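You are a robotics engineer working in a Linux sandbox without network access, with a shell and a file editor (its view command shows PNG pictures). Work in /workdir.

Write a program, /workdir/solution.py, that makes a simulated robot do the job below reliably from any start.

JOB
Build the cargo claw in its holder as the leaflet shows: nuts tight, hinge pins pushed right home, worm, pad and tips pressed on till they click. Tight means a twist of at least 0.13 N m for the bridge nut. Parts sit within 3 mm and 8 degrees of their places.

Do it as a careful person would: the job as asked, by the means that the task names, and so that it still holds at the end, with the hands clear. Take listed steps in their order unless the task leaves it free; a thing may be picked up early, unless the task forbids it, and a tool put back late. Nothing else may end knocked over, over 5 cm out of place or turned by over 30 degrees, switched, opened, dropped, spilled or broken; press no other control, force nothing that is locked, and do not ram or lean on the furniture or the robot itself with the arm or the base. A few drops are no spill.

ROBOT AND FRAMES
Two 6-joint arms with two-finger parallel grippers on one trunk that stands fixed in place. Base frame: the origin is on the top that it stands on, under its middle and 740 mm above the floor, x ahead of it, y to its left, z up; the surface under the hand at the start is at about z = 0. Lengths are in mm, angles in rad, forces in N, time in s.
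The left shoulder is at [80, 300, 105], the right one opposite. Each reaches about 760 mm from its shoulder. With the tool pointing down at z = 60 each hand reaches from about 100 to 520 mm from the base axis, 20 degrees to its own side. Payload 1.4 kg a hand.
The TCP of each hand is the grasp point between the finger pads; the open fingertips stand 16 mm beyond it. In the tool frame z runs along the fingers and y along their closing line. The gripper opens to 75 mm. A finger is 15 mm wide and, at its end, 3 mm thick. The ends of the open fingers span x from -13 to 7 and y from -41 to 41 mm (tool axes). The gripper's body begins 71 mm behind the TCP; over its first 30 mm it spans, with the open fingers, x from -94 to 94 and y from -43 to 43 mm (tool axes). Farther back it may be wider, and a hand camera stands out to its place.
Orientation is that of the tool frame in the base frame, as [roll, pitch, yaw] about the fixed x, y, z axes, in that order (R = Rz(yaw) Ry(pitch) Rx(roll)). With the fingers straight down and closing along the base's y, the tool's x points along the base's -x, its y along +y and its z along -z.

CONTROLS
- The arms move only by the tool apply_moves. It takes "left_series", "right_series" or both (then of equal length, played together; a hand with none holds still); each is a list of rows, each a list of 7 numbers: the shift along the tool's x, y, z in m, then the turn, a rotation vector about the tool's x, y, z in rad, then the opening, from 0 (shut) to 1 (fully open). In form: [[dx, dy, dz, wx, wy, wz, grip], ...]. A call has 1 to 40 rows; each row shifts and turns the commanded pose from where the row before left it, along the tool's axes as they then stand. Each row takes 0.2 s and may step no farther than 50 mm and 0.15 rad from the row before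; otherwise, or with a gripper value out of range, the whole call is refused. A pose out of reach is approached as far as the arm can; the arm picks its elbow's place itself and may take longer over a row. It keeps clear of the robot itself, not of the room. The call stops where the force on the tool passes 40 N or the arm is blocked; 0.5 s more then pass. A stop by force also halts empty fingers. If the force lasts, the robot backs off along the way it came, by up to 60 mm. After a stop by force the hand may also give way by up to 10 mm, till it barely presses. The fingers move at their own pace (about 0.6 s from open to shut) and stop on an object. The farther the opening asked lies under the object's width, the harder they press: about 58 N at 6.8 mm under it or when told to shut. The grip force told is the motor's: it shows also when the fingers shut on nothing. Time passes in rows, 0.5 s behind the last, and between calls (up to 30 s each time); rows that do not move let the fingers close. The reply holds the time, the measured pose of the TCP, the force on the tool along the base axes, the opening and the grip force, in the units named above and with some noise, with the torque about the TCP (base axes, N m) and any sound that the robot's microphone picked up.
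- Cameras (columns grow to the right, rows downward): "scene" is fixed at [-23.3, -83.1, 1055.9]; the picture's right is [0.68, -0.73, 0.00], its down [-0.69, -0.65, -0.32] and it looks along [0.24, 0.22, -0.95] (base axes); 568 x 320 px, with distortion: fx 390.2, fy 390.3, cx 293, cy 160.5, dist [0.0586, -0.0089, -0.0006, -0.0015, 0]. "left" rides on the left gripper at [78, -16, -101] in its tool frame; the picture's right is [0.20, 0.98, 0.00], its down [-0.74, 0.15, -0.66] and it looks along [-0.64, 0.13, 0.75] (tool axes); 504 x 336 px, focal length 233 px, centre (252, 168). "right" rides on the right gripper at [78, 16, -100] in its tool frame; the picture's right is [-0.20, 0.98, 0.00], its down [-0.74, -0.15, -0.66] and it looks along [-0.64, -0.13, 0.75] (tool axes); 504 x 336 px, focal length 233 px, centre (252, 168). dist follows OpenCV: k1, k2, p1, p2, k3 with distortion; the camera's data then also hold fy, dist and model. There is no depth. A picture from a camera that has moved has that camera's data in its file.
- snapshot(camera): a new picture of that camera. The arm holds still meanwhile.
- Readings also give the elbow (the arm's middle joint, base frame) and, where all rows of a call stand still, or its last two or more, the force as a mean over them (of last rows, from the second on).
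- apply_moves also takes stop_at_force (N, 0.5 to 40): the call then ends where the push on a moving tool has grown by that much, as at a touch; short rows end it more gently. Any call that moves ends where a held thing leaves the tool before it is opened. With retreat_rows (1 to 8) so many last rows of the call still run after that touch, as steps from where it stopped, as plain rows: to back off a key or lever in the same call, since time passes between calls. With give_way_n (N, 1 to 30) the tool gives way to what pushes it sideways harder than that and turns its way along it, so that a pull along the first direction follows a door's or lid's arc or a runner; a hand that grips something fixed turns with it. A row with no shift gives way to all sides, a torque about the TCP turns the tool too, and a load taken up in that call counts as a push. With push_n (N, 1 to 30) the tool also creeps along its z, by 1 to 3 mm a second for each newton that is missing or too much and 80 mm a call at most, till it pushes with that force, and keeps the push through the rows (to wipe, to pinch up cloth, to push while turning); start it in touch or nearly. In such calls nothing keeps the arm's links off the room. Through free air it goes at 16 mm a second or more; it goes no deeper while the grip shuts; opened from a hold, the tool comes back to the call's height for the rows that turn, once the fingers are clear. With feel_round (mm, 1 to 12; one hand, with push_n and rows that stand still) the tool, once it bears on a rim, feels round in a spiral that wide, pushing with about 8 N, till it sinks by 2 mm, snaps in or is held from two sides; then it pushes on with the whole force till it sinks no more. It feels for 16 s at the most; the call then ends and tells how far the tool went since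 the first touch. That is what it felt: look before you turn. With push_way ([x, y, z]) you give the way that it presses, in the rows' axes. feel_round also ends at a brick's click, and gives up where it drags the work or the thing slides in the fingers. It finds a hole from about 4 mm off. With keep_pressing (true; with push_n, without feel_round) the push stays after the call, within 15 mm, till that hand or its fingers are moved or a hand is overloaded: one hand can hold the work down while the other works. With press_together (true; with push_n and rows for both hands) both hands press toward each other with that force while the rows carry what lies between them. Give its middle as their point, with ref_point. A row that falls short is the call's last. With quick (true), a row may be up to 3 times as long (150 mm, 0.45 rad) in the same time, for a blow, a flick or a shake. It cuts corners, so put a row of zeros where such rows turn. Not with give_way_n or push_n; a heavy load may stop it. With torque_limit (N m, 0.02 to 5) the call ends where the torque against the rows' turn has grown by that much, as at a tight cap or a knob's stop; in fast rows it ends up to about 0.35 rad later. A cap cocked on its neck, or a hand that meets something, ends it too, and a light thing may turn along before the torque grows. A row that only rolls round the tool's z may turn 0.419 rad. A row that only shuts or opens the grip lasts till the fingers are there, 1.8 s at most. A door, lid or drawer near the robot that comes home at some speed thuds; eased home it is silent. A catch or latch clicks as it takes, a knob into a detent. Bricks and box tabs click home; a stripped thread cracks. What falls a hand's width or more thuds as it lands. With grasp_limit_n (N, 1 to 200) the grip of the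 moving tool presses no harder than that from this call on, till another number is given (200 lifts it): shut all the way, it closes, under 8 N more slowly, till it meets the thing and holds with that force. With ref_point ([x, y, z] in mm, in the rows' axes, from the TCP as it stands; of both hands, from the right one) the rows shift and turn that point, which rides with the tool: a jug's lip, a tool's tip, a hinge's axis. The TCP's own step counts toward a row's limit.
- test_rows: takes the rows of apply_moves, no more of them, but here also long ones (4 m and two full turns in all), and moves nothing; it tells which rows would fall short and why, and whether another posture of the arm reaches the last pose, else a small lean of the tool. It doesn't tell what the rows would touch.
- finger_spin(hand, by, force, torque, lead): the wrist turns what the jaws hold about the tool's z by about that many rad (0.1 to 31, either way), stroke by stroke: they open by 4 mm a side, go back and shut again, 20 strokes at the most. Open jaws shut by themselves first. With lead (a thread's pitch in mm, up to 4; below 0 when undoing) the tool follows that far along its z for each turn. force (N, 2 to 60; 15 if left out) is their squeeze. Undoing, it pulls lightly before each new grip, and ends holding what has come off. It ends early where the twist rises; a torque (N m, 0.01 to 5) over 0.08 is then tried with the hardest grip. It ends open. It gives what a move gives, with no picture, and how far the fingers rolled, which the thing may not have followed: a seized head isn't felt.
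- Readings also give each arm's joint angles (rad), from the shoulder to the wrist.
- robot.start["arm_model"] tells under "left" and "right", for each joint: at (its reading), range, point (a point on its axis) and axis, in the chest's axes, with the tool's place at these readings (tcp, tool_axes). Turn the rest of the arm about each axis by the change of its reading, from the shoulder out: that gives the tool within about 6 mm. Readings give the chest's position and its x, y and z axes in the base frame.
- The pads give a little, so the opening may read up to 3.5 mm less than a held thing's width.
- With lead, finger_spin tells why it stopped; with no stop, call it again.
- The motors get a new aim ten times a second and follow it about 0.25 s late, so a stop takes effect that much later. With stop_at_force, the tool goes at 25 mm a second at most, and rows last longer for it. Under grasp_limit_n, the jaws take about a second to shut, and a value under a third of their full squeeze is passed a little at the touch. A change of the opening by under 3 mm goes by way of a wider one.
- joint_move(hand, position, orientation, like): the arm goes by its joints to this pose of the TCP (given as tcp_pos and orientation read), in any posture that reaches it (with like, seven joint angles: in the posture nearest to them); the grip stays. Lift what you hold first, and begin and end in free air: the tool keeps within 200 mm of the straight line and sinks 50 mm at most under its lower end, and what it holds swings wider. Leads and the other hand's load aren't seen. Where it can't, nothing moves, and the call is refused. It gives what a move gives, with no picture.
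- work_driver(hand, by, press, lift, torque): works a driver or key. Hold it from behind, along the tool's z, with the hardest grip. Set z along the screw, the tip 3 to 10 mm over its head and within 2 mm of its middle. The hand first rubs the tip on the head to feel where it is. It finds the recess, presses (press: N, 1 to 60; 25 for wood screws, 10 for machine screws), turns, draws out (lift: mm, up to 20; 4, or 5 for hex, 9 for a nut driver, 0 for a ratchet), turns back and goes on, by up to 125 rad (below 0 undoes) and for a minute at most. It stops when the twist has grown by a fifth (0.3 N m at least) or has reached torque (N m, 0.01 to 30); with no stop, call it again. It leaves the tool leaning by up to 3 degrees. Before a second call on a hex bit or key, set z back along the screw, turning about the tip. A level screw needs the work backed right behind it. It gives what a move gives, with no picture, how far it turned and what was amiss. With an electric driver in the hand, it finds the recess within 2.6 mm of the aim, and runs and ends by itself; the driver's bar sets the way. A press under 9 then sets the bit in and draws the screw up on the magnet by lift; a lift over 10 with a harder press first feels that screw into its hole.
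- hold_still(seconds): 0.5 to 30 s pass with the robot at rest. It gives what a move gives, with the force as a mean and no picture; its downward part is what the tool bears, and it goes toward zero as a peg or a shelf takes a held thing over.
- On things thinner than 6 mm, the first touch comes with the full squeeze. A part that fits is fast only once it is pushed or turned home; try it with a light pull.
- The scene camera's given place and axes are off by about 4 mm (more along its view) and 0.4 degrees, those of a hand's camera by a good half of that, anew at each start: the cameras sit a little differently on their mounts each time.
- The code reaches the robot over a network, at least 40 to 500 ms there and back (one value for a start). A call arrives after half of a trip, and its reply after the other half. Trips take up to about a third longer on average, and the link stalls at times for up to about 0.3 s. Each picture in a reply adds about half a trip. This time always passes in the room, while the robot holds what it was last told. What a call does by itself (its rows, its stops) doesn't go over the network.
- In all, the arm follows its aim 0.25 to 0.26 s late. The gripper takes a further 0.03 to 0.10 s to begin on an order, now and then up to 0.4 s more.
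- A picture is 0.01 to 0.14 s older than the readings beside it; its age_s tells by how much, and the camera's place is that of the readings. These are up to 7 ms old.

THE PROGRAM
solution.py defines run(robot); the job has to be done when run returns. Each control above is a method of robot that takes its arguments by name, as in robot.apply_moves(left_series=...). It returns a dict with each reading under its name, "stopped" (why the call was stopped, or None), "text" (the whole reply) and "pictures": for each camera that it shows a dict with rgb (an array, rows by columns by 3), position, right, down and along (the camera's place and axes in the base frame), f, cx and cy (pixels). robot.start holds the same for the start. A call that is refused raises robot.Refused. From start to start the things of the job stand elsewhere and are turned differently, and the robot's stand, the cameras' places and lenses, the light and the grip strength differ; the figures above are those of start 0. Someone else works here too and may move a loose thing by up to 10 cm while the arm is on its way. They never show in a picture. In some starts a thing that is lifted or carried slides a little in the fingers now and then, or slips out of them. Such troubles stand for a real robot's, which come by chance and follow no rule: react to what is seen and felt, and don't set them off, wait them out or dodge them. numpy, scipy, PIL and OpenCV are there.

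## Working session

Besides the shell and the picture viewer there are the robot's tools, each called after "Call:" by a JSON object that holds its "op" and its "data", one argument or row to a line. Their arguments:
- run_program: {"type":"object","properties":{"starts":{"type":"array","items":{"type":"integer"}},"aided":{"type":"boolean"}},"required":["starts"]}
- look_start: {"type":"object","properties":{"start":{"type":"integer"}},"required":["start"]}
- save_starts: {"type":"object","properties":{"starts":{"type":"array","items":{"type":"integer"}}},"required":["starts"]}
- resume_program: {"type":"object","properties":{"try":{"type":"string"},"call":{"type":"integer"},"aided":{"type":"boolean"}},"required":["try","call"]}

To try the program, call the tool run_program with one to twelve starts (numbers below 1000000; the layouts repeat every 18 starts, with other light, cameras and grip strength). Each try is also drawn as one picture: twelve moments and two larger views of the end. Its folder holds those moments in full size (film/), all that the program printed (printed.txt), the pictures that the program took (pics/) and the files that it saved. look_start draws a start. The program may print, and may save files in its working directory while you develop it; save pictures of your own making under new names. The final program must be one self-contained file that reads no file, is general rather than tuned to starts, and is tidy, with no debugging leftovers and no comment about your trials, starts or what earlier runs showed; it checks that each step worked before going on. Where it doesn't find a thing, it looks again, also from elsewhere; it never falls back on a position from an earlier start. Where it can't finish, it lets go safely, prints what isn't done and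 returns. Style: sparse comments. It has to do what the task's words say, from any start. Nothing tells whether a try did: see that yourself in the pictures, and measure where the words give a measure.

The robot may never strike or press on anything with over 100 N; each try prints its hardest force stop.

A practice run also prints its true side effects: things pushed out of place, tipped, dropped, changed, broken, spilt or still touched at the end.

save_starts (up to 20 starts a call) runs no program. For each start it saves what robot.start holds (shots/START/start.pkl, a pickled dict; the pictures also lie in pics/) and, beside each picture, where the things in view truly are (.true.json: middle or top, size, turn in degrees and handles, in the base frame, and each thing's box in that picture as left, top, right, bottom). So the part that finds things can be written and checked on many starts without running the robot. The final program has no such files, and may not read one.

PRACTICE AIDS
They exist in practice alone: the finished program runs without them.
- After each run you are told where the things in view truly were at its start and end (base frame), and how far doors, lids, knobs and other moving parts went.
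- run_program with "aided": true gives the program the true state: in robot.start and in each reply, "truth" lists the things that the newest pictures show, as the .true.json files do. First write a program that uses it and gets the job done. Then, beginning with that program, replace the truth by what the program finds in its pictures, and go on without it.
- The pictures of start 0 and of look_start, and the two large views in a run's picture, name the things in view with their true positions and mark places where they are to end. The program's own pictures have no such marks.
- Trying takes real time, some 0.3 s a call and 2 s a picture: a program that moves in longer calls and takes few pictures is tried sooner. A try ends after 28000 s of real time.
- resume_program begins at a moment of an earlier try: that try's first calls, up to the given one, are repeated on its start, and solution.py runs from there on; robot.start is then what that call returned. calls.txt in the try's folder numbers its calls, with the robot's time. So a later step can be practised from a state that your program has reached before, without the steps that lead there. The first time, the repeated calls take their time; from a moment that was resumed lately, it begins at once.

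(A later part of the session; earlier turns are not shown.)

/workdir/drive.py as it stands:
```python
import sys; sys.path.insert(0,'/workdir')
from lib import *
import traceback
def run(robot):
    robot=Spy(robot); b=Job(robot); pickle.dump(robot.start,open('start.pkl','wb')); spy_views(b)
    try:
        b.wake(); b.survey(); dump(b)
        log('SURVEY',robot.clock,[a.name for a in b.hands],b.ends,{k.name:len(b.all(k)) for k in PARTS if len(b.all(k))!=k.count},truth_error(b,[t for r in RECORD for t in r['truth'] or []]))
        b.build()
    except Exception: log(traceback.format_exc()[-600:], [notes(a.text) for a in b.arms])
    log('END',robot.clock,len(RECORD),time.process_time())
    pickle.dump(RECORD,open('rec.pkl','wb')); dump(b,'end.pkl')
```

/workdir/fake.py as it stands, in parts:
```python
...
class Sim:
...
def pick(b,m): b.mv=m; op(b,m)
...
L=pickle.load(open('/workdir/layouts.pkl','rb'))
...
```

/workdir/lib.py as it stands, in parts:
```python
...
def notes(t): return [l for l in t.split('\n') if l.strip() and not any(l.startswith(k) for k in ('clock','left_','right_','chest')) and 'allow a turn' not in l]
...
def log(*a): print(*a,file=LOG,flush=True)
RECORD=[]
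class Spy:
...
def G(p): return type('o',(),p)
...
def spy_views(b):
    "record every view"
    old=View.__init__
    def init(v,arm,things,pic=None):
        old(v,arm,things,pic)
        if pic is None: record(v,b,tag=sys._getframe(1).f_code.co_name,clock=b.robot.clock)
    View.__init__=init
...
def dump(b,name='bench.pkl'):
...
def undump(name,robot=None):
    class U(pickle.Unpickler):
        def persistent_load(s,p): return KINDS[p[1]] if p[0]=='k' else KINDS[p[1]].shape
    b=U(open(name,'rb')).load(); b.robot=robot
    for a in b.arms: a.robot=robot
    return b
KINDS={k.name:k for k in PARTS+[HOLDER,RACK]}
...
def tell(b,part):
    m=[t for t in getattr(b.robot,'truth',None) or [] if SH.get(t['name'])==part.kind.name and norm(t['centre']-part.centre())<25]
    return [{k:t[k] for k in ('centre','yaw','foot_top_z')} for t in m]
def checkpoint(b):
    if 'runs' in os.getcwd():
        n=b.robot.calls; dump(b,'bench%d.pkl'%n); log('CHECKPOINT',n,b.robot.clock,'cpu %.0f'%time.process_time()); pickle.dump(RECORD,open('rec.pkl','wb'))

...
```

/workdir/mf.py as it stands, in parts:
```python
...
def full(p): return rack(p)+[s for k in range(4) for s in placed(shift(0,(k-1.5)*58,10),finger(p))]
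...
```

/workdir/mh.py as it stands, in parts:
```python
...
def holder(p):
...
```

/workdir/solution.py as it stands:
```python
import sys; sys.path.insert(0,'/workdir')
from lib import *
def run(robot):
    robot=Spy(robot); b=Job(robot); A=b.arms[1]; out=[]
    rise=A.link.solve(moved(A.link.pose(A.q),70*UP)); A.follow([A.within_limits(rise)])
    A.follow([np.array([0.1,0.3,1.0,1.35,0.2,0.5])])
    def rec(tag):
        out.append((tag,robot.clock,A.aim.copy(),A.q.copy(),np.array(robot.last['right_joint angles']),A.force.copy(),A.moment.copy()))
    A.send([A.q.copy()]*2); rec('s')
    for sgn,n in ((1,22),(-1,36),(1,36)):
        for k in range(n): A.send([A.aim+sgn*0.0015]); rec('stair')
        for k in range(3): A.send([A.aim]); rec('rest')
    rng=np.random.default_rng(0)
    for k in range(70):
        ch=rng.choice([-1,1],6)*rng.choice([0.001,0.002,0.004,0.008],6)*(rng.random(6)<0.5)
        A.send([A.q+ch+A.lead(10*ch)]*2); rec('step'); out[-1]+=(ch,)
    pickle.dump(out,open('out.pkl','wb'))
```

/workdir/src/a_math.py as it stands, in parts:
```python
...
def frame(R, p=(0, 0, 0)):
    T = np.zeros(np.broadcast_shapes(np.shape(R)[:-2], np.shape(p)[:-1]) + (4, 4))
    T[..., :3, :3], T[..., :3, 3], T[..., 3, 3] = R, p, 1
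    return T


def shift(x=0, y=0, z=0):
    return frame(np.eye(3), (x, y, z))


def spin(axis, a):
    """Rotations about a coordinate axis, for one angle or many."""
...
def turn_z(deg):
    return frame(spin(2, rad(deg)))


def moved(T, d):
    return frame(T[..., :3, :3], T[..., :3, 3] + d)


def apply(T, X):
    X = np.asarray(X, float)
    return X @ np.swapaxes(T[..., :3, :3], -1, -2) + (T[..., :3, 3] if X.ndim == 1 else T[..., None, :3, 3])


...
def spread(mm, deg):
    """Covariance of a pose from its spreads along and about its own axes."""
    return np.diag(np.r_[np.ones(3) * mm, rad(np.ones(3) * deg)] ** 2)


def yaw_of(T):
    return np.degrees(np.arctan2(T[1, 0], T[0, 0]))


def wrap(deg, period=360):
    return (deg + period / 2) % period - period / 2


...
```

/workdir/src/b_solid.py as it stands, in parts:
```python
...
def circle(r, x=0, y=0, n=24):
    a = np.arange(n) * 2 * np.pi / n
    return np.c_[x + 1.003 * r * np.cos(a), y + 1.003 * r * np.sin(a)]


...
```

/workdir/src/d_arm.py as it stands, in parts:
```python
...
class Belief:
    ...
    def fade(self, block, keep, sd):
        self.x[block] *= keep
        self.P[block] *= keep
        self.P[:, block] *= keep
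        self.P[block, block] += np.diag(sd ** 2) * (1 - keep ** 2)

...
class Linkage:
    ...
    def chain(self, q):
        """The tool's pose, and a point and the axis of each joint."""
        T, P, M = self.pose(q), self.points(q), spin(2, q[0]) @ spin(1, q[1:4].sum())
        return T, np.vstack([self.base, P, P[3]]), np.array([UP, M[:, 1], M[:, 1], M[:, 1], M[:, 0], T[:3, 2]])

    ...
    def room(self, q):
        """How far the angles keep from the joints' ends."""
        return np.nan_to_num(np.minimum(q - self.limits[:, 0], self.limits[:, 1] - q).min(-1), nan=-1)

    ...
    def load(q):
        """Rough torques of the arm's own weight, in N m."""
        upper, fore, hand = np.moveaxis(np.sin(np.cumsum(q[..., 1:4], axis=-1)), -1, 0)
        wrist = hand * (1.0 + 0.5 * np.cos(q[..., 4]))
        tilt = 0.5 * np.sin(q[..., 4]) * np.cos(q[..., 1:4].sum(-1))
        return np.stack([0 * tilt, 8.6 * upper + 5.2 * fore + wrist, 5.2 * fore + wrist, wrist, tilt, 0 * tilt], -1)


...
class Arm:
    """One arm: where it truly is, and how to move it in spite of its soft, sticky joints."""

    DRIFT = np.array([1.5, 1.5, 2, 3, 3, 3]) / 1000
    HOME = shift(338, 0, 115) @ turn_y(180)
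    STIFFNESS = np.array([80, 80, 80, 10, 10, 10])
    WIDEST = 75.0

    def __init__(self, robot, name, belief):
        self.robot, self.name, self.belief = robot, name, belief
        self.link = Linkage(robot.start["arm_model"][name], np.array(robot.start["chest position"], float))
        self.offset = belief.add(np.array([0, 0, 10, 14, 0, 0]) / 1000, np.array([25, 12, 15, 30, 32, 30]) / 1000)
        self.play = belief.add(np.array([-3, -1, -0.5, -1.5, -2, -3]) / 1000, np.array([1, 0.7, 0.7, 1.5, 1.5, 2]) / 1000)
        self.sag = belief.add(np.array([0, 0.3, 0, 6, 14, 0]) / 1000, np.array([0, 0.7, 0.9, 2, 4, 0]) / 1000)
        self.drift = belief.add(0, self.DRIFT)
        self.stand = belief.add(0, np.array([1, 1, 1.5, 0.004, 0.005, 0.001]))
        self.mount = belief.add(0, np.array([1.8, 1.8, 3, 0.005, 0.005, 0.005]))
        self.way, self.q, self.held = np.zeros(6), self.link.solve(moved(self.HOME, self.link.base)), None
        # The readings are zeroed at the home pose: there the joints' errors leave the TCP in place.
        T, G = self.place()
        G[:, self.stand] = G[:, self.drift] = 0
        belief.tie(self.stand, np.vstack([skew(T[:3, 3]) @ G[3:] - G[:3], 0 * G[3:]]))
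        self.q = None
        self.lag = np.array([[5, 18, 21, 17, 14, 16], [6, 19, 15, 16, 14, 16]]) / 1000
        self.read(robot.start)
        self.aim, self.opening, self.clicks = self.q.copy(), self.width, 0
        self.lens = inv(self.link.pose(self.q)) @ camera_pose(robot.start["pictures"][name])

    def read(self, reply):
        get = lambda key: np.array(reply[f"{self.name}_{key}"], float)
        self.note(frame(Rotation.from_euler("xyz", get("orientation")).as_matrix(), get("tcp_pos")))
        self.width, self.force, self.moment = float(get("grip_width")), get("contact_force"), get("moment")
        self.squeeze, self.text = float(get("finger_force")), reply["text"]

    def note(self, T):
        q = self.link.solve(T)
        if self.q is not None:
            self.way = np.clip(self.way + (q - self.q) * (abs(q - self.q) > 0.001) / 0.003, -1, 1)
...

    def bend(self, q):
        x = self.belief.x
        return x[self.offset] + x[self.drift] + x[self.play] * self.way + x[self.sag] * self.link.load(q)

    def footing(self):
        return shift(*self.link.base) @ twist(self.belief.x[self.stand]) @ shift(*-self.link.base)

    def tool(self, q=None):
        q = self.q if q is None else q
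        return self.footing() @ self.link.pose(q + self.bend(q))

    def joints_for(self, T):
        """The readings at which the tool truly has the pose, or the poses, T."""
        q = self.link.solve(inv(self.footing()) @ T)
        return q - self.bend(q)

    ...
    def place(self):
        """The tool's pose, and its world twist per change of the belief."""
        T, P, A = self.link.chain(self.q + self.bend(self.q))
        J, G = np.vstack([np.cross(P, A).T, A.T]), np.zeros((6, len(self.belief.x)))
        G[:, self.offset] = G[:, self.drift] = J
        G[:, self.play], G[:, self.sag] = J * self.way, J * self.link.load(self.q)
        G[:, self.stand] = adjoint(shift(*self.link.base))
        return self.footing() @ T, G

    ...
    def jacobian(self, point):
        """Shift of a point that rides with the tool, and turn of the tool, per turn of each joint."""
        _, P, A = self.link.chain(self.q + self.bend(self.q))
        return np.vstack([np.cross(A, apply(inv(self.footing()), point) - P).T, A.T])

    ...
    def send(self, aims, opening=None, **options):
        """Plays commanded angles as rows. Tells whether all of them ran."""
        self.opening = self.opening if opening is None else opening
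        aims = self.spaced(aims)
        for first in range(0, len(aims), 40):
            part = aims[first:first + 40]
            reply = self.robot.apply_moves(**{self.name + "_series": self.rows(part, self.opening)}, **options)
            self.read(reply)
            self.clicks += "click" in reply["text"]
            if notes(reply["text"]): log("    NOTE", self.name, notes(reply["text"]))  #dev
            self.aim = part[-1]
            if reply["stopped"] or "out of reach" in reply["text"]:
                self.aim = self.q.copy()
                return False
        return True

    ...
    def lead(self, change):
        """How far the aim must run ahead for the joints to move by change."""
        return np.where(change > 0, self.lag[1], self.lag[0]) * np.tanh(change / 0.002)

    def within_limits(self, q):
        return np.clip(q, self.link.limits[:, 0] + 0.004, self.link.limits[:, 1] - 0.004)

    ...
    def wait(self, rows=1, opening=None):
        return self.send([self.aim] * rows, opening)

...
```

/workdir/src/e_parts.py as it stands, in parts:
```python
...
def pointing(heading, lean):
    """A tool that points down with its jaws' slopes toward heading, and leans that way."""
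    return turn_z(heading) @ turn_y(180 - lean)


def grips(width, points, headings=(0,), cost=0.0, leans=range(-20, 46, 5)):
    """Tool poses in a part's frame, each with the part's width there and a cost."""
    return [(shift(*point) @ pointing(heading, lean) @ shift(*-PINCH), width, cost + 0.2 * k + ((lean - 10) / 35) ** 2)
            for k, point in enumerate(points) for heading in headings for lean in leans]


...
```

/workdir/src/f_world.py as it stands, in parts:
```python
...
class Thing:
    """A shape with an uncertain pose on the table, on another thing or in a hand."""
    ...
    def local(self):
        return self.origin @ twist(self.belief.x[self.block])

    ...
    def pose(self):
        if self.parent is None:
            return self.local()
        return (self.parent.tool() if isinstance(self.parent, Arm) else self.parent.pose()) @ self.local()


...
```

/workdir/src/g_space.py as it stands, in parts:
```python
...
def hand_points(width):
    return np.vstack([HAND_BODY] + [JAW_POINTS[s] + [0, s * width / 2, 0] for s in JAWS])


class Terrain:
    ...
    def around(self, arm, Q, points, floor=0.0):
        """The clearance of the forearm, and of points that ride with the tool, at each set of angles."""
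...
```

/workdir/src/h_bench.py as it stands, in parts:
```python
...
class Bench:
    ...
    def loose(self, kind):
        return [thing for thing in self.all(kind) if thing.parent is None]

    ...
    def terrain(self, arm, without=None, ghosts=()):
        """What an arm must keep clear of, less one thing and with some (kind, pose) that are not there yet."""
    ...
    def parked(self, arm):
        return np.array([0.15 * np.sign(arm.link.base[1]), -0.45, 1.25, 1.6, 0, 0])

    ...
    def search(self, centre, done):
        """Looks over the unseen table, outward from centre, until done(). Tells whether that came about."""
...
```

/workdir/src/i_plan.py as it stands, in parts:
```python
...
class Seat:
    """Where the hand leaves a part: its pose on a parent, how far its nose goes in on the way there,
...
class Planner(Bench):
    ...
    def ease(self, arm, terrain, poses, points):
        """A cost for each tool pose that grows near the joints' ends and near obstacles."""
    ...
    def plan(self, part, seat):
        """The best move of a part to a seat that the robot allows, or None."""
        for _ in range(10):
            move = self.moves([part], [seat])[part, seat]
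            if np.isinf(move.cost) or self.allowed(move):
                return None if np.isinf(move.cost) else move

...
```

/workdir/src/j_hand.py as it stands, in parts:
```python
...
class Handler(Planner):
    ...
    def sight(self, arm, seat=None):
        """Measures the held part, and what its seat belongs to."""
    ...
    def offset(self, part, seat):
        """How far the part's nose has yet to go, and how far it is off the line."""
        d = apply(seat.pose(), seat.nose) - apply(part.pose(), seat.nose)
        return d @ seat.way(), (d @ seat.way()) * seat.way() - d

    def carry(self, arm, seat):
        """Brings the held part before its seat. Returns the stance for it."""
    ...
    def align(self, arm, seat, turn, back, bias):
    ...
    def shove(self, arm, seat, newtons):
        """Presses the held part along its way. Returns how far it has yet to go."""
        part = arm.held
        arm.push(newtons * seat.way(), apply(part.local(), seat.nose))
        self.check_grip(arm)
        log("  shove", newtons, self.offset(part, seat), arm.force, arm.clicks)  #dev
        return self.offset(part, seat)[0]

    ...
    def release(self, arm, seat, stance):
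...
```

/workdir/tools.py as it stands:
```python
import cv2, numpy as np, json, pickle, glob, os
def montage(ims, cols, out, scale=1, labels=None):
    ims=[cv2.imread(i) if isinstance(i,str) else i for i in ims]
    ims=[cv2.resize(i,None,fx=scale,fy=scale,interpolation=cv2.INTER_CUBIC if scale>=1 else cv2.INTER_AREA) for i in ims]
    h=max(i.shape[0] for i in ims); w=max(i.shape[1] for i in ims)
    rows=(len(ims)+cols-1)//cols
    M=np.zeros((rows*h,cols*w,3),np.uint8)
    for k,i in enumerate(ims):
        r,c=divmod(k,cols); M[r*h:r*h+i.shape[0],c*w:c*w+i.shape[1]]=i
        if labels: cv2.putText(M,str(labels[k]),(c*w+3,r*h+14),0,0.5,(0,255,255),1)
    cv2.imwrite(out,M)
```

View /workdir/v/a.png

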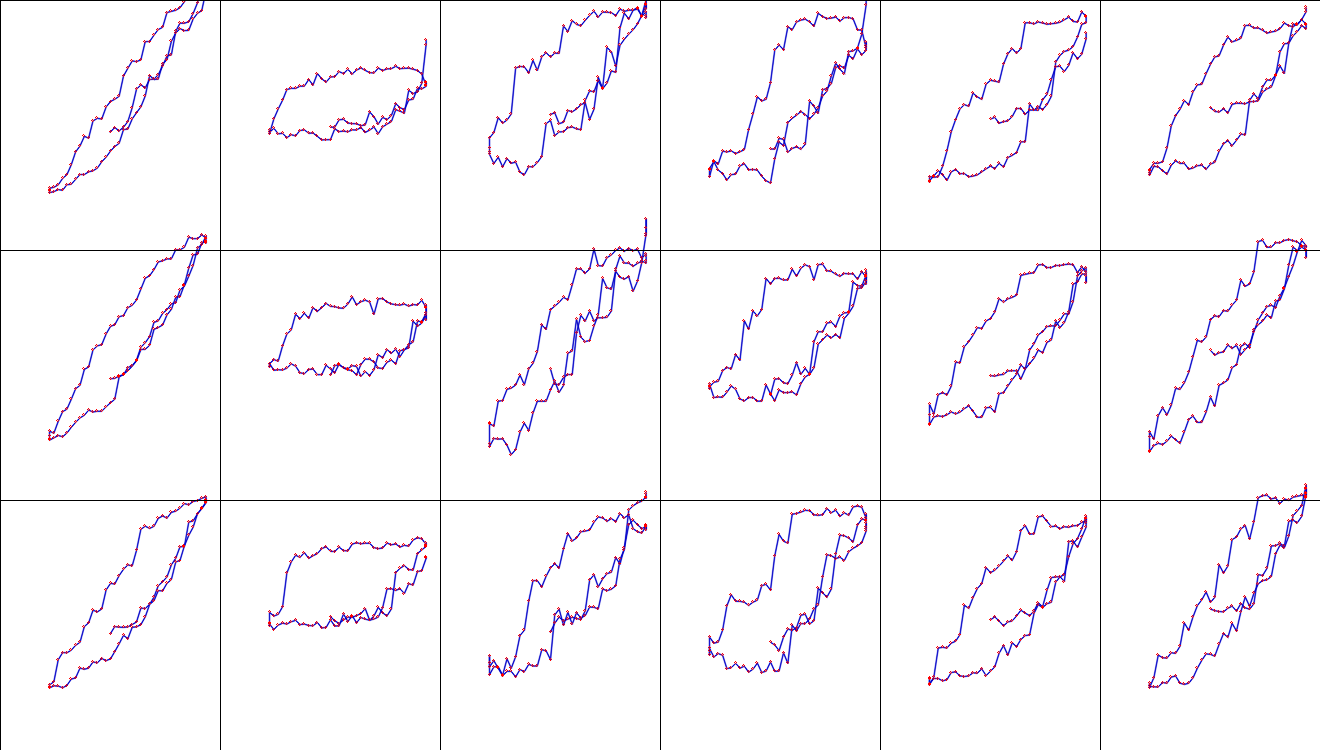

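```bash
cd /workdir && cat > q.py <<'E'
from lib import *
im=np.full((3*300,6*220,3),255,np.uint8)
for r,s in enumerate((0,13,3)):
    O=pickle.load(open('runs/012_start%d/out.pkl'%s,'rb'))
    S=[o for o in O if o[0]!='step']; a=np.array([o[2] for o in S])-S[0][2]; q=np.array([o[3] for o in S])-S[0][2]
    J=np.array([o[4] for o in S])[:,[0,1,3,4,5,6]]; J=J-J[0]; sg=np.sign((J*q).sum(0)); J=J*sg; J+= (q-J).mean(0)
    print(sg,'sd q-J',((q-J).std(0)*1000).round(2), 'rest sd',(np.diff(J[23:26],axis=0)*1000).round(1).tolist())
    for j in range(6):
        P=np.c_[j*220+110+a[:,j]*2900,r*300+170-J[:,j]*4500]
        cv2.polylines(im,[np.int32(P*8)],False,(200,0,0),1,cv2.LINE_AA,3)
        for p in P: cv2.circle(im,(int(p[0]),int(p[1])),1,(0,0,255))
        cv2.rectangle(im,(j*220,r*300),(j*220+220,r*300+300),(0,0,0))
cv2.imwrite('v/a.png',im)
print(O[5][4],O[5][3])
E
python q.py
```

```text
[1. 1. 1. 1. 1. 1.] sd q-J [0.71 0.76 1.43 1.19 0.85 0.92] rest sd [[0.0, 2.0, 0.0, 0.0, 0.0, 0.0], [0.0, 0.0, 0.0, 0.0, 0.0, 0.0]]
[1. 1. 1. 1. 1. 1.] sd q-J [0.74 1.09 1.47 1.25 0.9  0.92] rest sd [[0.0, 0.0, 0.0, 0.0, 0.0, 0.0], [0.0, 0.0, 0.0, 0.0, 0.0, 0.0]]
[1. 1. 1. 1. 1. 1.] sd q-J [0.69 0.99 1.21 1.13 0.95 0.92] rest sd [[2.0, 0.0, 0.0, 0.0, 0.0, 0.0], [0.0, 0.0, 0.0, 0.0, 0.0, 0.0]]
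[0.1  0.3  0.   1.24 1.11 1.77 0.5 ] [0.1  0.31 1.   1.35 0.19 0.5 ]
```

View /workdir/v/a.png

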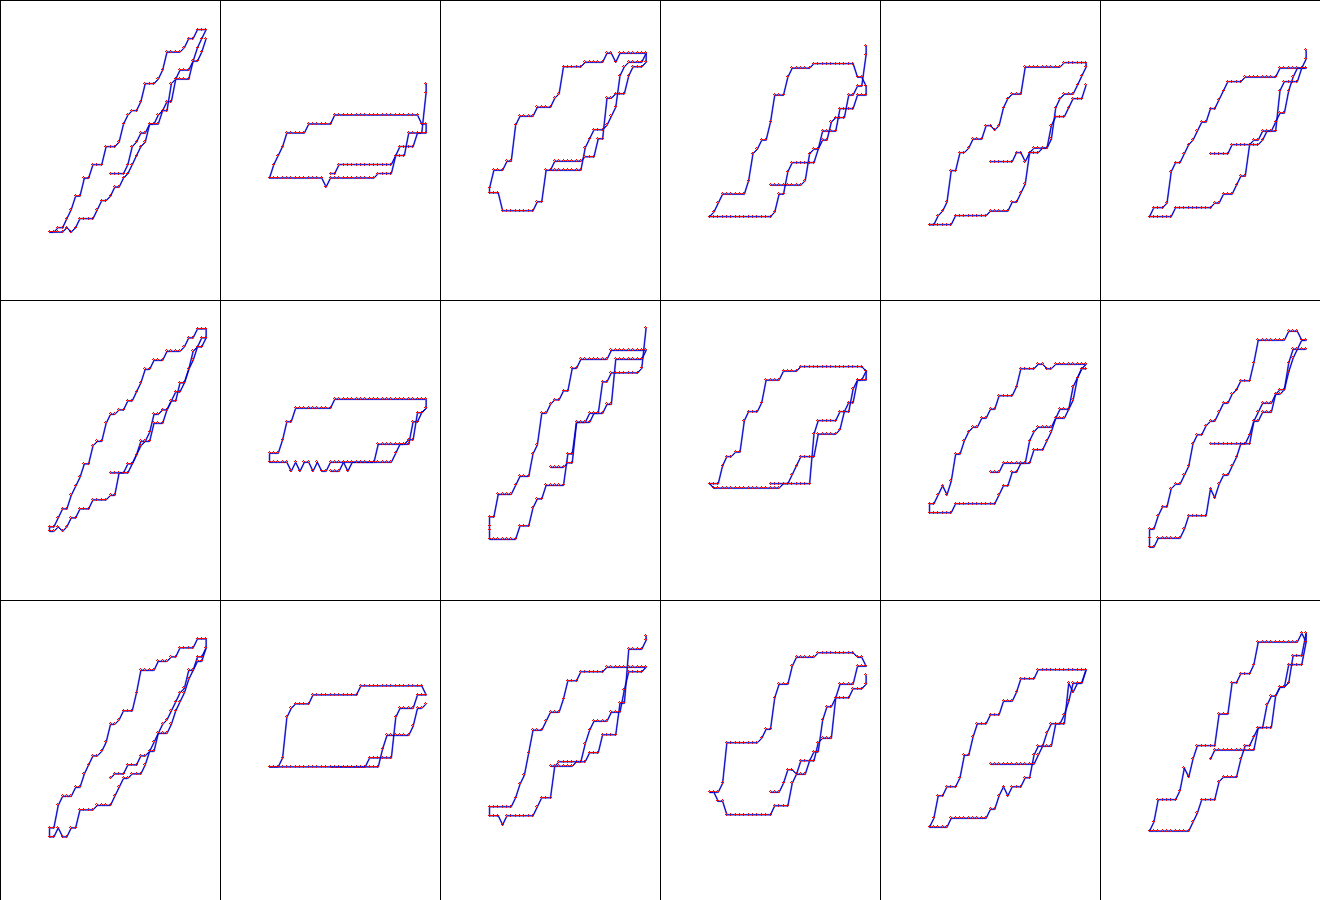

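```bash
cd /workdir && cat > q.py <<'E'
from lib import *
for s in (0,13,3):
    O=pickle.load(open('runs/012_start%d/out.pkl'%s,'rb'))
    i0=[i for i,o in enumerate(O) if o[0]=='step']
    print('start',s)
    for j in range(5):
        rows=[(O[i][7][j]*1000,(O[i][2][j]-O[i-1][3][j])*1000,(O[i][4][[0,1,3,4,5,6]][j]-O[i-1][4][[0,1,3,4,5,6]][j])*1000) for i in i0]
        rows=np.array(rows); t=''
        for c in (-8,-4,-2,-1,0,1,2,4,8):
            m=np.isclose(rows[:,0],c); t+=' | %+d: %4.1f±%.1f'%(c,rows[m,2].mean(),rows[m,2].std()) if m.any() else ' | '+' '*12
        print('j%d'%(j+1),t)
E
python q.py
```

```text
start 0
j1  | -8: -5.5±1.5 | -4: -4.0±0.0 | -2: -3.6±1.2 | -1: -2.7±0.9 | +0:  0.4±1.5 | +1:  5.0±1.2 | +2:  6.3±1.2 | +4:  8.0±2.6 | +8: 12.2±1.3
j2  | -8: -2.0±0.0 | -4: -1.0±0.0 | -2: -1.4±0.8 | -1: -0.8±0.7 | +0:  0.2±1.1 | +1:  5.5±3.5 | +2:  4.0±3.0 | +4:  6.0±1.0 | +8:  7.4±5.0
j3  | -8: -14.9±5.0 | -4: -10.0±5.0 | -2: -10.0±0.0 | -1: -7.0±0.0 | +0: -0.5±1.7 | +1:  2.0±2.8 | +2:  4.2±4.7 | +4:  3.3±2.6 | +8:  6.0±5.5
j4  | -8: -5.3±3.4 | -4: -6.5±4.2 | -2: -3.3±2.9 | -1: -3.5±1.5 | +0:  0.2±1.3 | +1:  2.3±1.8 | +2:  7.5±2.5 | +4: 10.3±4.9 | +8: 18.0±0.0
j5  | -8: -7.3±1.2 | -4: -7.0±1.4 | -2: -2.8±0.4 | -1: -2.6±2.0 | +0:  0.1±1.0 | +1:  5.0±1.8 | +2:  3.0±1.6 | +4:  6.0±2.3 | +8:  7.7±0.9
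start 13
j1  | -8: -5.0±0.0 | -4: -3.0±0.0 | -2: -2.1±1.5 | -1: -2.0±0.8 | +0:  0.5±1.5 | +1:  3.3±2.1 | +2:  5.7±3.3 | +4:  7.4±3.4 | +8: 11.3±2.2
j2  | -8: -7.0±5.0 | -4: -2.0±0.0 | -2: -0.8±1.0 | -1: -3.0±3.1 | +0: -0.1±0.9 | +1:  0.5±0.5 | +2:  1.8±0.9 | +4:  1.0±1.0 | +8:  5.6±1.9
j3  | -8: -9.0±5.6 | -4: -7.0±0.0 | -2: -3.7±5.2 | -1: -14.0±0.0 | +0:  0.8±2.7 | +1:  9.4±8.2 | +2:  3.3±3.0 | +4:  4.0±1.4 | +8: 14.2±4.3
j4  | -8: -7.2±3.7 | -4: -4.5±5.1 | -2: -3.2±2.2 | -1: -2.5±1.5 | +0:  0.1±0.9 | +1:  3.0±3.1 | +2:  9.0±0.0 | +4:  3.0±3.2 | +8:  5.0±0.0
j5  | -8: -6.3±1.2 | -4: -3.7±0.8 | -2: -3.4±1.2 | -1: -2.4±2.3 | +0:  0.2±0.9 | +1:  3.0±2.3 | +2:  5.0±3.3 | +4:  7.0±2.4 | +8:  8.3±0.9
start 3
j1  | -8: -5.0±0.0 | -4: -5.0±0.0 | -2: -2.7±1.6 | -1: -2.3±0.5 | +0:  0.3±1.3 | +1:  3.5±1.5 | +2:  5.0±1.6 | +4:  5.8±2.0 | +8: 10.5±2.6
j2  | -8:  0.0±0.0 | -4: -1.5±1.5 | -2: -1.2±1.0 | -1:  0.0±0.0 | +0:  0.2±1.0 | +1:  6.5±0.5 | +2:  3.3±2.1 | +4:  3.5±1.5 | +8: 11.4±4.8
j3  | -8: -15.3±7.9 | -4: -5.5±5.5 | -2: -6.3±6.8 | -1: -7.0±0.0 | +0:  0.1±1.4 | +1:  0.6±2.4 | +2:  5.3±5.0 | +4:  3.0±1.4 | +8:  6.7±3.8
j4  | -8: -5.0±3.6 | -4: -4.7±4.2 | -2: -3.2±2.4 | -1: -1.5±0.5 | +0: -0.0±1.1 | +1:  4.3±2.8 | +2: 10.5±2.5 | +4:  4.2±3.6 | +8: 20.0±0.0
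j5  | -8: -9.7±2.4 | -4: -6.5±3.2 | -2: -4.2±2.6 | -1: -4.4±2.1 | +0:  0.0±0.9 | +1:  4.6±1.6 | +2:  7.3±1.7 | +4:  6.4±2.9 | +8: 12.3±1.2
```

```bash
cd /workdir && cp drive.py solution.py && cat > sim0.py <<'E'
"setup(n): planner with a perfect arm on layout n"
import sys; _a=sys.argv; sys.argv=['x','0']
exec(open('/workdir/fake.py').read().split("for n in map")[0]); sys.argv=_a
def setup(n):
    global B
    B=Job(Sim(n)); things,B.table,B.ends=L[n]; B.seen[:]=True
    for a in B.arms: a.read=lambda r:None; a.send([B.parked(a)],12)
    for k,T in things: B.things.append(Thing(B.belief,KINDS[k],T,spread(1,1)))
    B.holder,B.rack=B.all(HOLDER)[0],B.all(RACK)[0]; return B
def add(B,k,T): t=Thing(B.belief,k,B.holder.pose()@T,spread(1,1)); B.things.append(t); return t
E
cat > q.py <<'E'
from sim0 import *
for n in (0,1,2,3,4,5,7,13):
    B=setup(n); add(B,BRIDGE,shift(z=77)); H=B.holder.pose()
    for x in (-STUD,STUD):
        o=add(B,NUT,shift(-x,0,88.3)); t=''
        for a in B.arms:
            te=B.terrain(a); t+=' '+a.name
            for ln in (-10,0,10,20,30):
                ph=np.arange(0,720,10); ok=np.ones(len(ph),bool)
                for z in (88.3,98):
                    P=np.array([H@shift(x,0,z+12)@pointing(p,ln)@shift(*-PINCH) for p in ph]); Q=a.joints_for(P); k=a.link.room(Q)>0.05
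                    k[k]=te.around(a,Q[k],hand_points(25)[::2])>0; ok&=k
                runs=[len(list(g)) for v,g in itertools.groupby(ok) if v]
                t+=' %d:%d'%(ln,10*max(runs,default=0))
        B.things.remove(o); print(n,int(H[1,3]),'%+d'%x,t)
E
python q.py
```

```text
0 133 -26  left -10:260 0:240 10:240 20:220 30:200 right -10:10 0:0 10:0 20:100 30:130
0 133 +26  left -10:80 0:250 10:220 20:210 30:180 right -10:0 0:0 10:0 20:0 30:110
1 -367 -26  left -10:0 0:0 10:0 20:0 30:0 right -10:260 0:250 10:240 20:220 30:200
1 -367 +26  left -10:0 0:0 10:0 20:0 30:0 right -10:110 0:240 10:240 20:220 30:200
2 -168 -26  left -10:0 0:0 10:0 20:0 30:100 right -10:250 0:250 10:230 20:220 30:210
2 -168 +26  left -10:0 0:0 10:0 20:0 30:50 right -10:90 0:240 10:240 20:210 30:200
3 -17 -26  left -10:60 0:250 10:230 20:210 30:190 right -10:80 0:240 10:230 20:220 30:200
3 -17 +26  left -10:50 0:80 10:230 20:190 30:180 right -10:60 0:250 10:230 20:210 30:190
4 83 -26  left -10:90 0:240 10:230 20:220 30:200 right -10:30 0:0 10:110 20:150 30:160
4 83 +26  left -10:60 0:240 10:220 20:190 30:180 right -10:10 0:0 10:0 20:120 30:140
5 -18 -26  left -10:50 0:80 10:240 20:200 30:180 right -10:60 0:250 10:230 20:210 30:190
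5 -18 +26  left -10:40 0:30 10:170 20:160 30:160 right -10:50 0:60 10:210 20:170 30:170
7 -73 -26  left -10:30 0:20 10:140 20:160 30:160 right -10:90 0:240 10:240 20:220 30:200
7 -73 +26  left -10:20 0:0 10:0 20:130 30:150 right -10:60 0:240 10:220 20:190 30:180
13 32 -26  left -10:70 0:250 10:230 20:210 30:190 right -10:40 0:60 10:220 20:180 30:180
13 32 +26  left -10:50 0:90 10:230 20:200 30:180 right -10:30 0:20 10:140 20:170 30:170
```

```bash
cd /workdir && cat > q.py <<'E'
from lib import *
for s in (0,13,3):
    O=pickle.load(open('runs/012_start%d/out.pkl'%s,'rb'))
    F=np.array([o[5] for o in O]); M=np.array([o[6] for o in O])
    for sl in (slice(15,26),slice(50,65),slice(104,None)): print(s,F[sl].mean(0),F[sl].std(0),M[sl].mean(0),M[sl].std(0))
E
python q.py
```

```text
0 [-0.02 -0.38  0.22] [0.52 0.2  0.44] [ 0.02 -0.02  0.02] [0.02 0.02 0.01]
0 [ 0.03  0.29 -0.97] [0.62 0.38 0.69] [-0.01  0.01 -0.02] [0.02 0.02 0.02]
0 [-0.26 -0.23 -0.2 ] [1.15 0.6  0.81] [ 0.01 -0.    0.  ] [0.03 0.02 0.02]
13 [-0.6  -0.27  0.06] [0.73 0.49 0.5 ] [ 0.01 -0.01  0.01] [0.01 0.02 0.02]
13 [ 0.09  0.2  -0.69] [0.56 0.43 0.71] [-0.01  0.01 -0.02] [0.02 0.02 0.01]
13 [ 0.34 -0.    0.1 ] [1.1  0.52 0.71] [ 0.01  0.   -0.  ] [0.03 0.03 0.02]
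3 [-0.38 -0.41  0.1 ] [0.59 0.37 0.62] [ 0.02 -0.01  0.03] [0.02 0.02 0.02]
3 [-0.07  0.64 -0.63] [0.57 0.43 0.54] [-0.    0.01 -0.01] [0.02 0.02 0.02]
3 [-0.16 -0.11  0.  ] [1.05 0.51 0.75] [-0.  0.  0.] [0.03 0.02 0.02]
```

```bash
cd /workdir && python - <<'E'
import re
p='src/d_arm.py'; s=open(p).read()
s=s.replace('''    DRIFT = np.array([1.5, 1.5, 2, 3, 3, 3]) / 1000
''','''    DRIFT = np.array([1.5, 1.5, 2, 3, 3, 3]) / 1000
    FLEX = np.array([1, 1.35, 2, 6, 14, 10]) / 1000
''')
s=s.replace('''        self.drift = belief.add(0, self.DRIFT)
''','''        self.drift, self.flex, self.strain = belief.add(0, self.DRIFT), belief.add(0, self.FLEX / 2), np.zeros(6)
''')
s=s.replace('''        self.squeeze, self.text = float(get("finger_force")), reply["text"]
''','''        self.squeeze, self.text = float(get("finger_force")), reply["text"]
        strain = self.jacobian(self.tool()[:3, 3]).T @ np.r_[self.force / 1000, self.moment] * np.clip(norm(self.force) / 1.5 - 1.3, 0, 1)
        self.belief.fade(self.flex, np.exp(-norm(strain - self.strain)), self.FLEX / 2)
        self.strain = strain
''')
s=s.replace('''    def bend(self, q):
        x = self.belief.x
        return x[self.offset] + x[self.drift] + x[self.play] * self.way + x[self.sag] * self.link.load(q)
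''','''    def bend(self, q):
        """How far the links stand from the readings q when the tool touches nothing."""
        x = self.belief.x
        return x[self.offset] + x[self.drift] + x[self.play] * self.way + x[self.sag] * self.link.load(q)

    def true_angles(self):
        return self.q + self.bend(self.q) + (self.FLEX + self.belief.x[self.flex]) * self.strain
''')
s=s.replace('''        q = self.q if q is None else q
        return self.footing() @ self.link.pose(q + self.bend(q))
''','''        return self.footing() @ self.link.pose(self.true_angles() if q is None else q + self.bend(q))
''')
s=s.replace("T, P, A = self.link.chain(self.q + self.bend(self.q))","T, P, A = self.link.chain(self.true_angles())")
s=s.replace("_, P, A = self.link.chain(self.q + self.bend(self.q))","_, P, A = self.link.chain(self.true_angles())")
s=s.replace('''J * self.way, J * self.link.load(self.q)
''','''J * self.way, J * self.link.load(self.q)
        G[:, self.flex] = J * self.strain
''')
s=s.replace('self.clicks += "click" in reply["text"]','self.clicks += bool(re.search("heard:.*(snap|click)", reply["text"]))')
s=s.replace("[[5, 18, 21, 17, 14, 16], [6, 19, 15, 16, 14, 16]]","[[5, 21, 16, 15, 13, 15], [3.5, 19, 15, 14, 12, 15]]")
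open(p,'w').write(s)
E
cat >> lib.py <<'E'
def resume(robot,path):
    "continue from a checkpoint pickle"
    robot=Spy(robot); b=undump('/workdir/runs/'+path,robot); robot.calls=int(re.findall(r'\d+',path)[-1]); robot.clock=robot.start['clock']; spy_views(b)
    for a in b.arms:
        if not hasattr(a,'flex'): a.flex,a.strain=b.belief.add(0,a.FLEX/2),np.zeros(6)
    return b
E
cat > solution.py <<'E'
import sys; sys.path.insert(0,'/workdir')
from lib import *
import traceback
def job(b):
    robot=b.robot
    NUT.grips,NUT.widths,NUT.costs=(np.array(c) for c in zip(*grips(17,[(0,0,12)],leans=(10,15,20))))
    for x in (-STUD,STUD):
        seat=Seat(NUT,b.holder,shift(x,0,88.3),10.35); nut=b.loose(NUT)[0]
        move=b.plan(nut,seat); arm=move.arm; b.pick(move)
        def span():
            hs=np.arange(-360,361,6); P=seat.pose()@frame(spin(2,rad(hs)))@inv(nut.local())
            ok=np.isfinite(b.ease(arm,b.terrain(arm),P,hand_points(27)[::2]))&(arm.link.room(arm.joints_for(moved(P,20*UP)))>0.05)
            return max((list(g) for v,g in itertools.groupby(zip(ok,hs),lambda p:p[0]) if v),key=len)
        hs=[h for _,h in span()][1:-1]; log('span',hs[0],hs[-1])
        seat.turns=turn_z(hs[-1])[None]
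        st=b.carry(arm,seat); b.align(arm,seat,st.turn,seat.entry+2.5,np.zeros(3))
        b.go(arm,moved(arm.tool(),seat.way()*5),15,2); b.shove(arm,seat,3); b.sight(arm,seat); log('nut',b.offset(nut,seat),tell(b,nut))
        hold=inv(nut.local()); left=b.offset(nut,seat)[0]
        def arc(hs,left,force):
            P=moved(seat.pose()@frame(spin(2,rad(hs)))@hold,left*UP); Q=arm.joints_for(P); ch=np.diff(np.vstack([arm.q,Q]),axis=0)
            ex=[]
            for q,T in zip(Q,P):
                _,p,A=arm.link.chain(q); ex.append(np.cross(A,apply(T,PINCH)-p)@(-force*UP)/1000*(1/arm.STIFFNESS+arm.FLEX))
            return list(arm.within_limits(Q+arm.lead(ch)+np.array(ex)))
        hs=np.array(hs,float); tight=0
        for k in range(22):
            a=arc(hs[::-1],left,3); kw=dict(torque_limit=0.1)
            ok=arm.send(a+a[-1:],0,**kw); log('STROKE',k,robot.clock,ok,b.offset(nut,seat),arm.force,arm.moment,arm.width,arm.squeeze)
            b.sight(arm,seat); left=b.offset(nut,seat)[0]; log('   seen',b.offset(nut,seat),tell(b,nut))
            if not ok or left<1.5:
                now=yaw_of(inv(seat.pose())@nut.pose()); now=hs.mean()+wrap(now-hs.mean())
                for d in range(0,30,2):
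                    if now-d<hs[0]-5: break
                    arm.send(arc(np.array([now-d]),left,2)*2,0,grasp_limit_n=15 if x<0 else 200); log('   twist',d,'%.1f'%wrap(yaw_of(inv(seat.pose())@nut.pose())-now),arm.moment,arm.force,arm.squeeze)
                    if arm.moment[2]>0.24: tight=1; break
            arm.send([arm.joints_for(arm.tool())]*2); arm.wait(2,27)
            if tight: break
            now=yaw_of(inv(seat.pose())@nut.pose()); now=hs.mean()+wrap(now-hs.mean())
            a=arc(hs[hs>now],left,0); arm.send(a+a[-1:]); 
            arm.send([arm.aim]*2,0,grasp_limit_n=15); log('   regrip',b.offset(nut,seat),arm.force,arm.width,arm.squeeze)
        arm.send([arm.aim],27,grasp_limit_n=200)
        b.release(arm,seat,st); checkpoint(b)
def run(robot):
    b=resume(robot,'011_start13/bench397.pkl')
    try: job(b)
    except Exception: log(traceback.format_exc()[-900:], [notes(a.text) for a in b.arms])
    pickle.dump(RECORD,open('rec.pkl','wb')); dump(b,'end.pkl')
E
python fake.py 0 | tail -5
```

```text
  File "/workdir/src/k_job.py", line 61, in fill
    raise RuntimeError("no plan")
RuntimeError: no plan

clock 516.7000000000004 cpu 17.6125750541687
```

Call:
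{"op": "resume_program", "data": {
  "try": "011_start13",
  "call": 397,
  "aided": true
}}

```text
start 13: the program ran to its end; ended at 1121 s after 329 calls; force stops 0; side effects: none; picture: runs/013_start13/film.png
truly, at the start (base frame, mm): claw servo middle [201.0, 70.0, 22.0], turned -67.0 degrees; bronze bush middle [232.0, -80.0, 5.0], turned 39.0 degrees; bearing bridge middle [578.0, -188.0, 9.0], turned -73.0 degrees; toothed finger middle [393.0, 413.0, 61.0], turned -17.0 degrees; hinge pin middle [238.0, 329.0, 6.0], turned -69.0 degrees; toothed finger middle [376.0, 358.0, 61.0], turned -17.0 degrees; hinge pin middle [342.0, 165.0, 6.0], turned -89.0 degrees; toothed finger middle [360.0, 302.0, 61.0], turned -17.0 degrees; hinge pin middle [177.0, 218.0, 6.0], turned -114.0 degrees; toothed finger middle [343.0, 246.0, 61.0], turned -17.0 degrees; hinge pin middle [148.0, 133.0, 6.0], turned -68.0 degrees; worm gear middle [425.0, -110.0, 16.0], turned 105.0 degrees; bridge nut middle [374.0, -226.0, 7.0], turned 172.0 degrees; bridge nut middle [249.0, -264.0, 7.0], turned -144.0 degrees; palm pad middle [327.0, -219.0, 8.0], turned -85.0 degrees; rubber tip middle [489.0, -83.0, 10.0], turned -27.0 degrees
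truly, at the end (base frame, mm): claw servo middle [326.0, 43.0, 36.0], turned -90.0 degrees; bronze bush middle [273.0, 226.0, 8.0], turned 131.0 degrees; bearing bridge middle [326.0, 33.0, 86.0], turned -90.0 degrees; toothed finger middle [393.0, 413.0, 61.0], turned -17.0 degrees; hinge pin middle [238.0, 329.0, 6.0], turned -69.0 degrees; toothed finger middle [376.0, 358.0, 61.0], turned -17.0 degrees; hinge pin middle [343.0, 168.0, 6.0], turned -120.0 degrees; toothed finger middle [360.0, 302.0, 61.0], turned -17.0 degrees; hinge pin middle [177.0, 218.0, 6.0], turned -114.0 degrees; toothed finger middle [343.0, 246.0, 61.0], turned -17.0 degrees; hinge pin middle [148.0, 133.0, 6.0], turned -68.0 degrees; worm gear middle [326.0, 33.0, 68.0], turned 75.0 degrees; bridge nut middle [299.0, 33.0, 95.0], turned -95.0 degrees; bridge nut middle [245.0, -253.0, 9.0], turned 172.0 degrees; palm pad middle [327.0, -219.0, 8.0], turned -85.0 degrees; rubber tip middle [489.0, -83.0, 10.0], turned -27.0 degrees
```

```bash
cd /workdir && W=190 ./lg 013_start13 "." 130 "regrip" | sed 's/centre ://; s/foot_top_z ://; s/stops so far: [0-9]*//' | awk 'NR<40 || NR>62'
```

```text
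 at grip 0.3 -0.3 -0.3 -0.0 0.2 0.0 
 closed 15.6 57.5 0.9 0.6 -0.4 
span -36 114
 carry 2.6 0.9 0.5 0.8 1.6 -0.2 -1.3 10. 10. 20. 20. 0. 0. 18.4 
 shove 3 6.1 -1.1 0.5 0. 1.7 0.4 4.6 0
nut 4.7 -0.8 0.9 0. {  299.0 33.0 100.0 yaw : -75.0  93.0 107.0 } 
 NOTE right stopped in row 3 right hand : the torque grew by the amount asked; the commanded pose is now the measured one 
STROKE 0 549.5 False 4.8 -2.7 -0.9 0. 0.4 0.6 -1.3 -0.2 0.3 -0.0 15.6 56.7
 seen 4.8 -0.9 0.4 0. {  298.0 32.0 101.0 yaw : -76.0  93.0 108.0 } 
 twist 0 1.1 -0.0 0.1 -0.0 -1.7 -0.8 -1.1 19.5
 twist 2 0.7 0.0 0.0 0.0 0.4 1.2 -1. 19.4
 twist 4 -1.5 0.0 0.1 0.0 0.8 1.7 -0.9 19.3
 twist 6 -3.4 0.0 -0.0 0.0 -0.1 1.5 -0.3 19.3
 twist 8 -5.3 -0.0 0.0 0.0 0.2 1. 4.2 19.3
 twist 10 -7.3 -0.0 0.0 0.0 0.6 1.1 5.3 19.6
 twist 12 -9.8 0.0 0.0 0.0 0.7 1.7 1.7 19.3
 twist 14 -11.7 0.0 -0.0 0.0 0.9 1.3 3.3 19.3
 twist 16 -13.7 0.0 0.0 0.0 0.7 1.2 3.6 19.4
 twist 18 -15.8 0.0 0.0 0.0 1.4 0.7 2.5 19.7
 twist 20 -17.8 0.0 0.0 0.0 1.2 1.6 3.4 20.0
 twist 22 -19.7 0.0 0.1 0. 1.2 0.3 2.9 19.8
 twist 24 -21.7 0.0 0.1 0.0 1.2 1.2 3.6 19.3
 twist 26 -23.8 -0.0 0.0 0.0 1.5 0.7 2.8 19.3
 twist 28 -25.6 0.0 0.0 0.0 1.1 0.7 3.1 19.3
STROKE 1 583.8 True 7.1 2.8 -3.4 0 -0.7 -2.4 3.6 0.1 0. 0.0 16.1 16.1
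 seen 4.5 0.3 -0.4 0 {  298.0 33.0 100.0 yaw : 107.0  93.0 107.0 } 
STROKE 2 604.1 True 4.7 -1.6 -0.5 0. -0.5 -0.8 2.3 0.0 0.0 0.0 16.1 15.0
 seen 4.5 -0.5 -0.0 0. {  298.0 33.0 100.0 yaw : -42.0  92.0 107.0 } 
STROKE 3 623.9 True 5.1 -0.6 -1.2 0. -1. -2.4 2.9 0.0 0.0 0.0 16.1 14.9
 seen 4.3 -0.0 -0.0 0. {  299.0 33.0 99.0 yaw : 172.0  92.0 106.0 } 
STROKE 4 643.8 True 5.8 -0.5 -1.4 0. -0.6 -2.4 3.2 0.0 0.0 0.0 16.1 15.5
 seen 4.5 -0.3 0.1 0. {  299.0 33.0 99.0 yaw : 22.0  92.0 106.0 } 
STROKE 5 664.0 True 4.8 -1.1 -1.4 0. -1. -2.3 2. 0.0 0.0 0.0 15.8 15.4
 seen 4.1 -0.5 -0.0 0. {  299.0 33.0 99.0 yaw : -127.0  92.0 106.0 } 
STROKE 6 683.2 True 3.9 -0.2 -1.3 0 -1. -2.1 1.9 0.0 0.0 0.0 16.1 15.2
 seen 3.2 0.1 -0.2 0 {  299.0 33.0 98.0 yaw : 84.0  91.0 105.0 } 
STROKE 7 703.5 True 1.8 -1.3 -1.2 0. -1. -2.5 2.3 0.0 0.0 0.0 16.3 15.3
 seen 2.9 -0.2 0.0 0. {  299.0 33.0 98.0 yaw : -64.0  91.0 105.0 } 
STROKE 8 724.5 True 2.7 -1.7 -0.6 0. -1. -2.4 1.4 0.0 0.0 0.0 16.1 13.7
STROKE 14 859.5 True -0.1 -1.9 -1.0 0. -1.1 -2.8 1.9 0.0 0.0 0.0 16.1 15.2
 seen 0.2 0.3 -0.2 0 {  298.0 33.0 96.0 yaw : -36.0  89.0 103.0 } 
 twist 0 0.6 0.0 0.0 -0.0 1. 1.8 4.6 14.9
 twist 2 0.2 0. 0. 0.0 2.2 -1.1 0.9 14.5
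 twist 4 -1.8 0.0 0.0 0.0 0. -2.2 0.9 15.4
 twist 6 -3.8 0.0 0.0 0.0 0.2 -3.2 0.3 14.8
 NOTE right stopped in row 13 right hand : the torque grew by the amount asked; the commanded pose is now the measured one 
STROKE 15 881.1 False 0.3 -0.5 -0.5 0. 0.4 0.3 1.2 0.0 0.0 -0.0 16.1 16.2
 seen 0.4 -0.3 0.2 0. {  298.0 33.0 95.0 yaw : -80.0  88.0 102.0 } 
 twist 0 0.3 -0.0 0.1 -0.0 1. 1.7 3.3 15.2
 twist 2 0.0 0. 0.0 0.1 1.3 1.4 3. 15.7
 twist 4 -1.9 0. 0.0 0.1 1.9 1.3 3.5 15.9
 twist 6 -4.1 0.0 0.0 0.1 -0.8 -1.8 0.3 15.9
 twist 8 -6.2 0. 0.0 0.1 1.4 0.9 2.4 15.8
 twist 10 -7.9 -0.0 0.0 0.0 1.2 1.1 2.5 15.9
 twist 12 -10.2 0.0 0.0 0.0 1.4 1. 1.6 15.8
 twist 14 -12.0 0.0 0.0 0.1 0.2 0.2 1.3 16.3
 twist 16 -14.2 0.0 0.0 0.0 -0.4 -0.1 -0.2 16.7
 twist 18 -16.3 0.0 0.0 0.0 -0.5 -2.4 -0.4 16.1
 twist 20 -18.6 0.0 0.0 0.0 0. -1.7 0.5 15.2
 twist 22 -20.5 0.0 0.0 0.0 -0.4 -1.1 -0.4 16.3
 twist 24 -22.5 0.0 0.0 0.0 -0.6 -3.1 0.6 16.3
 twist 26 -24.3 0.0 0.0 0.1 -0.8 -2.3 -0.2 15.9
 twist 28 -26.3 0.0 0.0 0.0 -0.4 -1.8 -0.5 15.7
 NOTE right stopped in row 14 right hand : the torque grew by the amount asked; the commanded pose is now the measured one 
STROKE 16 912.9 False -0.5 -0.5 -0.6 0. 0. 0.1 0.7 -0.0 0.0 -0.1 16.1 15.8
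 seen 0.4 -0.2 0.6 0. {  299.0 33.0 95.0 yaw : -84.0  88.0 102.0 } 
 twist 0 0.5 -0.0 0.0 -0.0 0.1 1.7 2.4 15.7
 twist 2 -0.1 0.0 -0.0 0.1 -0.6 -1.2 -0.3 16.2
 twist 4 -1.9 0.0 0.0 0.1 0.8 0.2 0.2 16.0
 twist 6 -4.0 0.0 0.0 0.1 0.3 -0.8 -0.7 15.8
 twist 8 -5.7 0.0 0.0 0.1 0. -0.7 0.1 15.7
 twist 10 -8.1 0.0 0.0 0.0 -0.7 -1.1 -0.6 16.1
 twist 12 -9.8 0.0 0.0 0.1 -0.1 -1.3 0.4 15.7
 twist 14 -12.1 0.0 -0.0 0.1 -1.1 -1.9 0.5 16.7
 twist 16 -14.1 0.0 0.0 0.0 0.2 -1.4 -0.4 16.5
 twist 18 -16.1 -0.0 -0.0 0.0 0.6 -1.1 -0.6 16.4
 twist 20 -18.2 0.0 0.0 0.0 -1.3 -2. -0.6 16.0
 twist 22 -20.2 0.0 0.0 0.1 0.2 -1.6 -0.2 16.0
 twist 24 -22.0 0.0 0.0 0.1 -0.9 -0.2 -0.2 16.3
 twist 26 -24.2 0.0 0.0 0.0 -0.9 -0.5 -0.1 16.0
 twist 28 -26.0 0.0 0.0 0.0 -1.2 -2. -0.3 15.6
 NOTE right stopped in row 16 right hand : the torque grew by the amount asked; the commanded pose is now the measured one 
STROKE 17 945.6 False 0.3 -0.4 -0.6 0. 0.8 0.3 -0.1 0.0 0.0 -0.0 16.3 15.9
 seen 0.7 -0.6 -0.1 0. {  298.0 33.0 95.0 yaw : -88.0  88.0 102.0 } 
 twist 0 1.8 0.0 0.0 -0.0 1.1 -0.4 0.3 14.3
 twist 2 1.6 -0.0 -0.0 0.0 0.5 -1. -1.7 15.0
 twist 4 0.2 -0.0 0.0 0.1 -0.1 -0.1 -1.3 15.0
 twist 6 -1.8 0.0 0. 0.1 -0.3 -1.4 -3.2 14.9
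 twist 8 -4.0 0.0 0.0 0.1 0.4 -0.8 -2.6 14.9
 twist 10 -6.3 0.0 0.0 0.1 -0.7 -1.6 0.3 15.0
 twist 12 -8.3 0.0 0.0 0.0 0.4 -1.1 -0.5 15.2
 twist 14 -10.3 0.0 0.0 0.1 -0.6 -2.4 0.7 15.5
 twist 16 -12.2 0. -0.0 0.0 -0.9 -0.8 0.5 15.4
 twist 18 -14.3 0.0 0.0 0.0 0. -2. -0.6 14.6
 twist 20 -16.6 0.0 0.0 0.0 -0.9 -1.7 0.7 15.1
 twist 22 -18.5 0.0 0.0 0.0 0.2 0. -0.1 15.8
 twist 24 -20.3 0.0 0.0 0.0 -0.9 -2.3 0.6 14.6
 twist 26 -22.3 0.0 0.0 0.1 -0.2 -1.9 0.3 14.9
 twist 28 -24.3 0.0 0.0 0.0 -0.3 -1.6 0. 14.5
 NOTE right stopped in row 15 right hand : the torque grew by the amount asked; the commanded pose is now the measured one 
STROKE 18 977.8 False 1.2 -0.4 0.2 0. 0.9 -0.5 0.6 0.0 0.0 -0.1 16.1 15.1
 seen 0.5 -0.3 0.3 0. {  299.0 34.0 95.0 yaw : -90.0  88.0 102.0 } 
 twist 0 0.7 0.0 0.0 -0.0 1.2 0.4 3.3 14.9
 twist 2 0.8 0.0 0.0 0.1 2.2 1.2 2.7 14.4
 twist 4 -1.2 0.0 0.0 0.1 -1.4 -0.6 -1.7 14.9
 twist 6 -2.9 0.0 0.0 0.1 -0.4 -0.5 0.5 15.4
 twist 8 -4.8 0.0 0.0 0.1 -0.5 -0.6 -0.3 15.1
```

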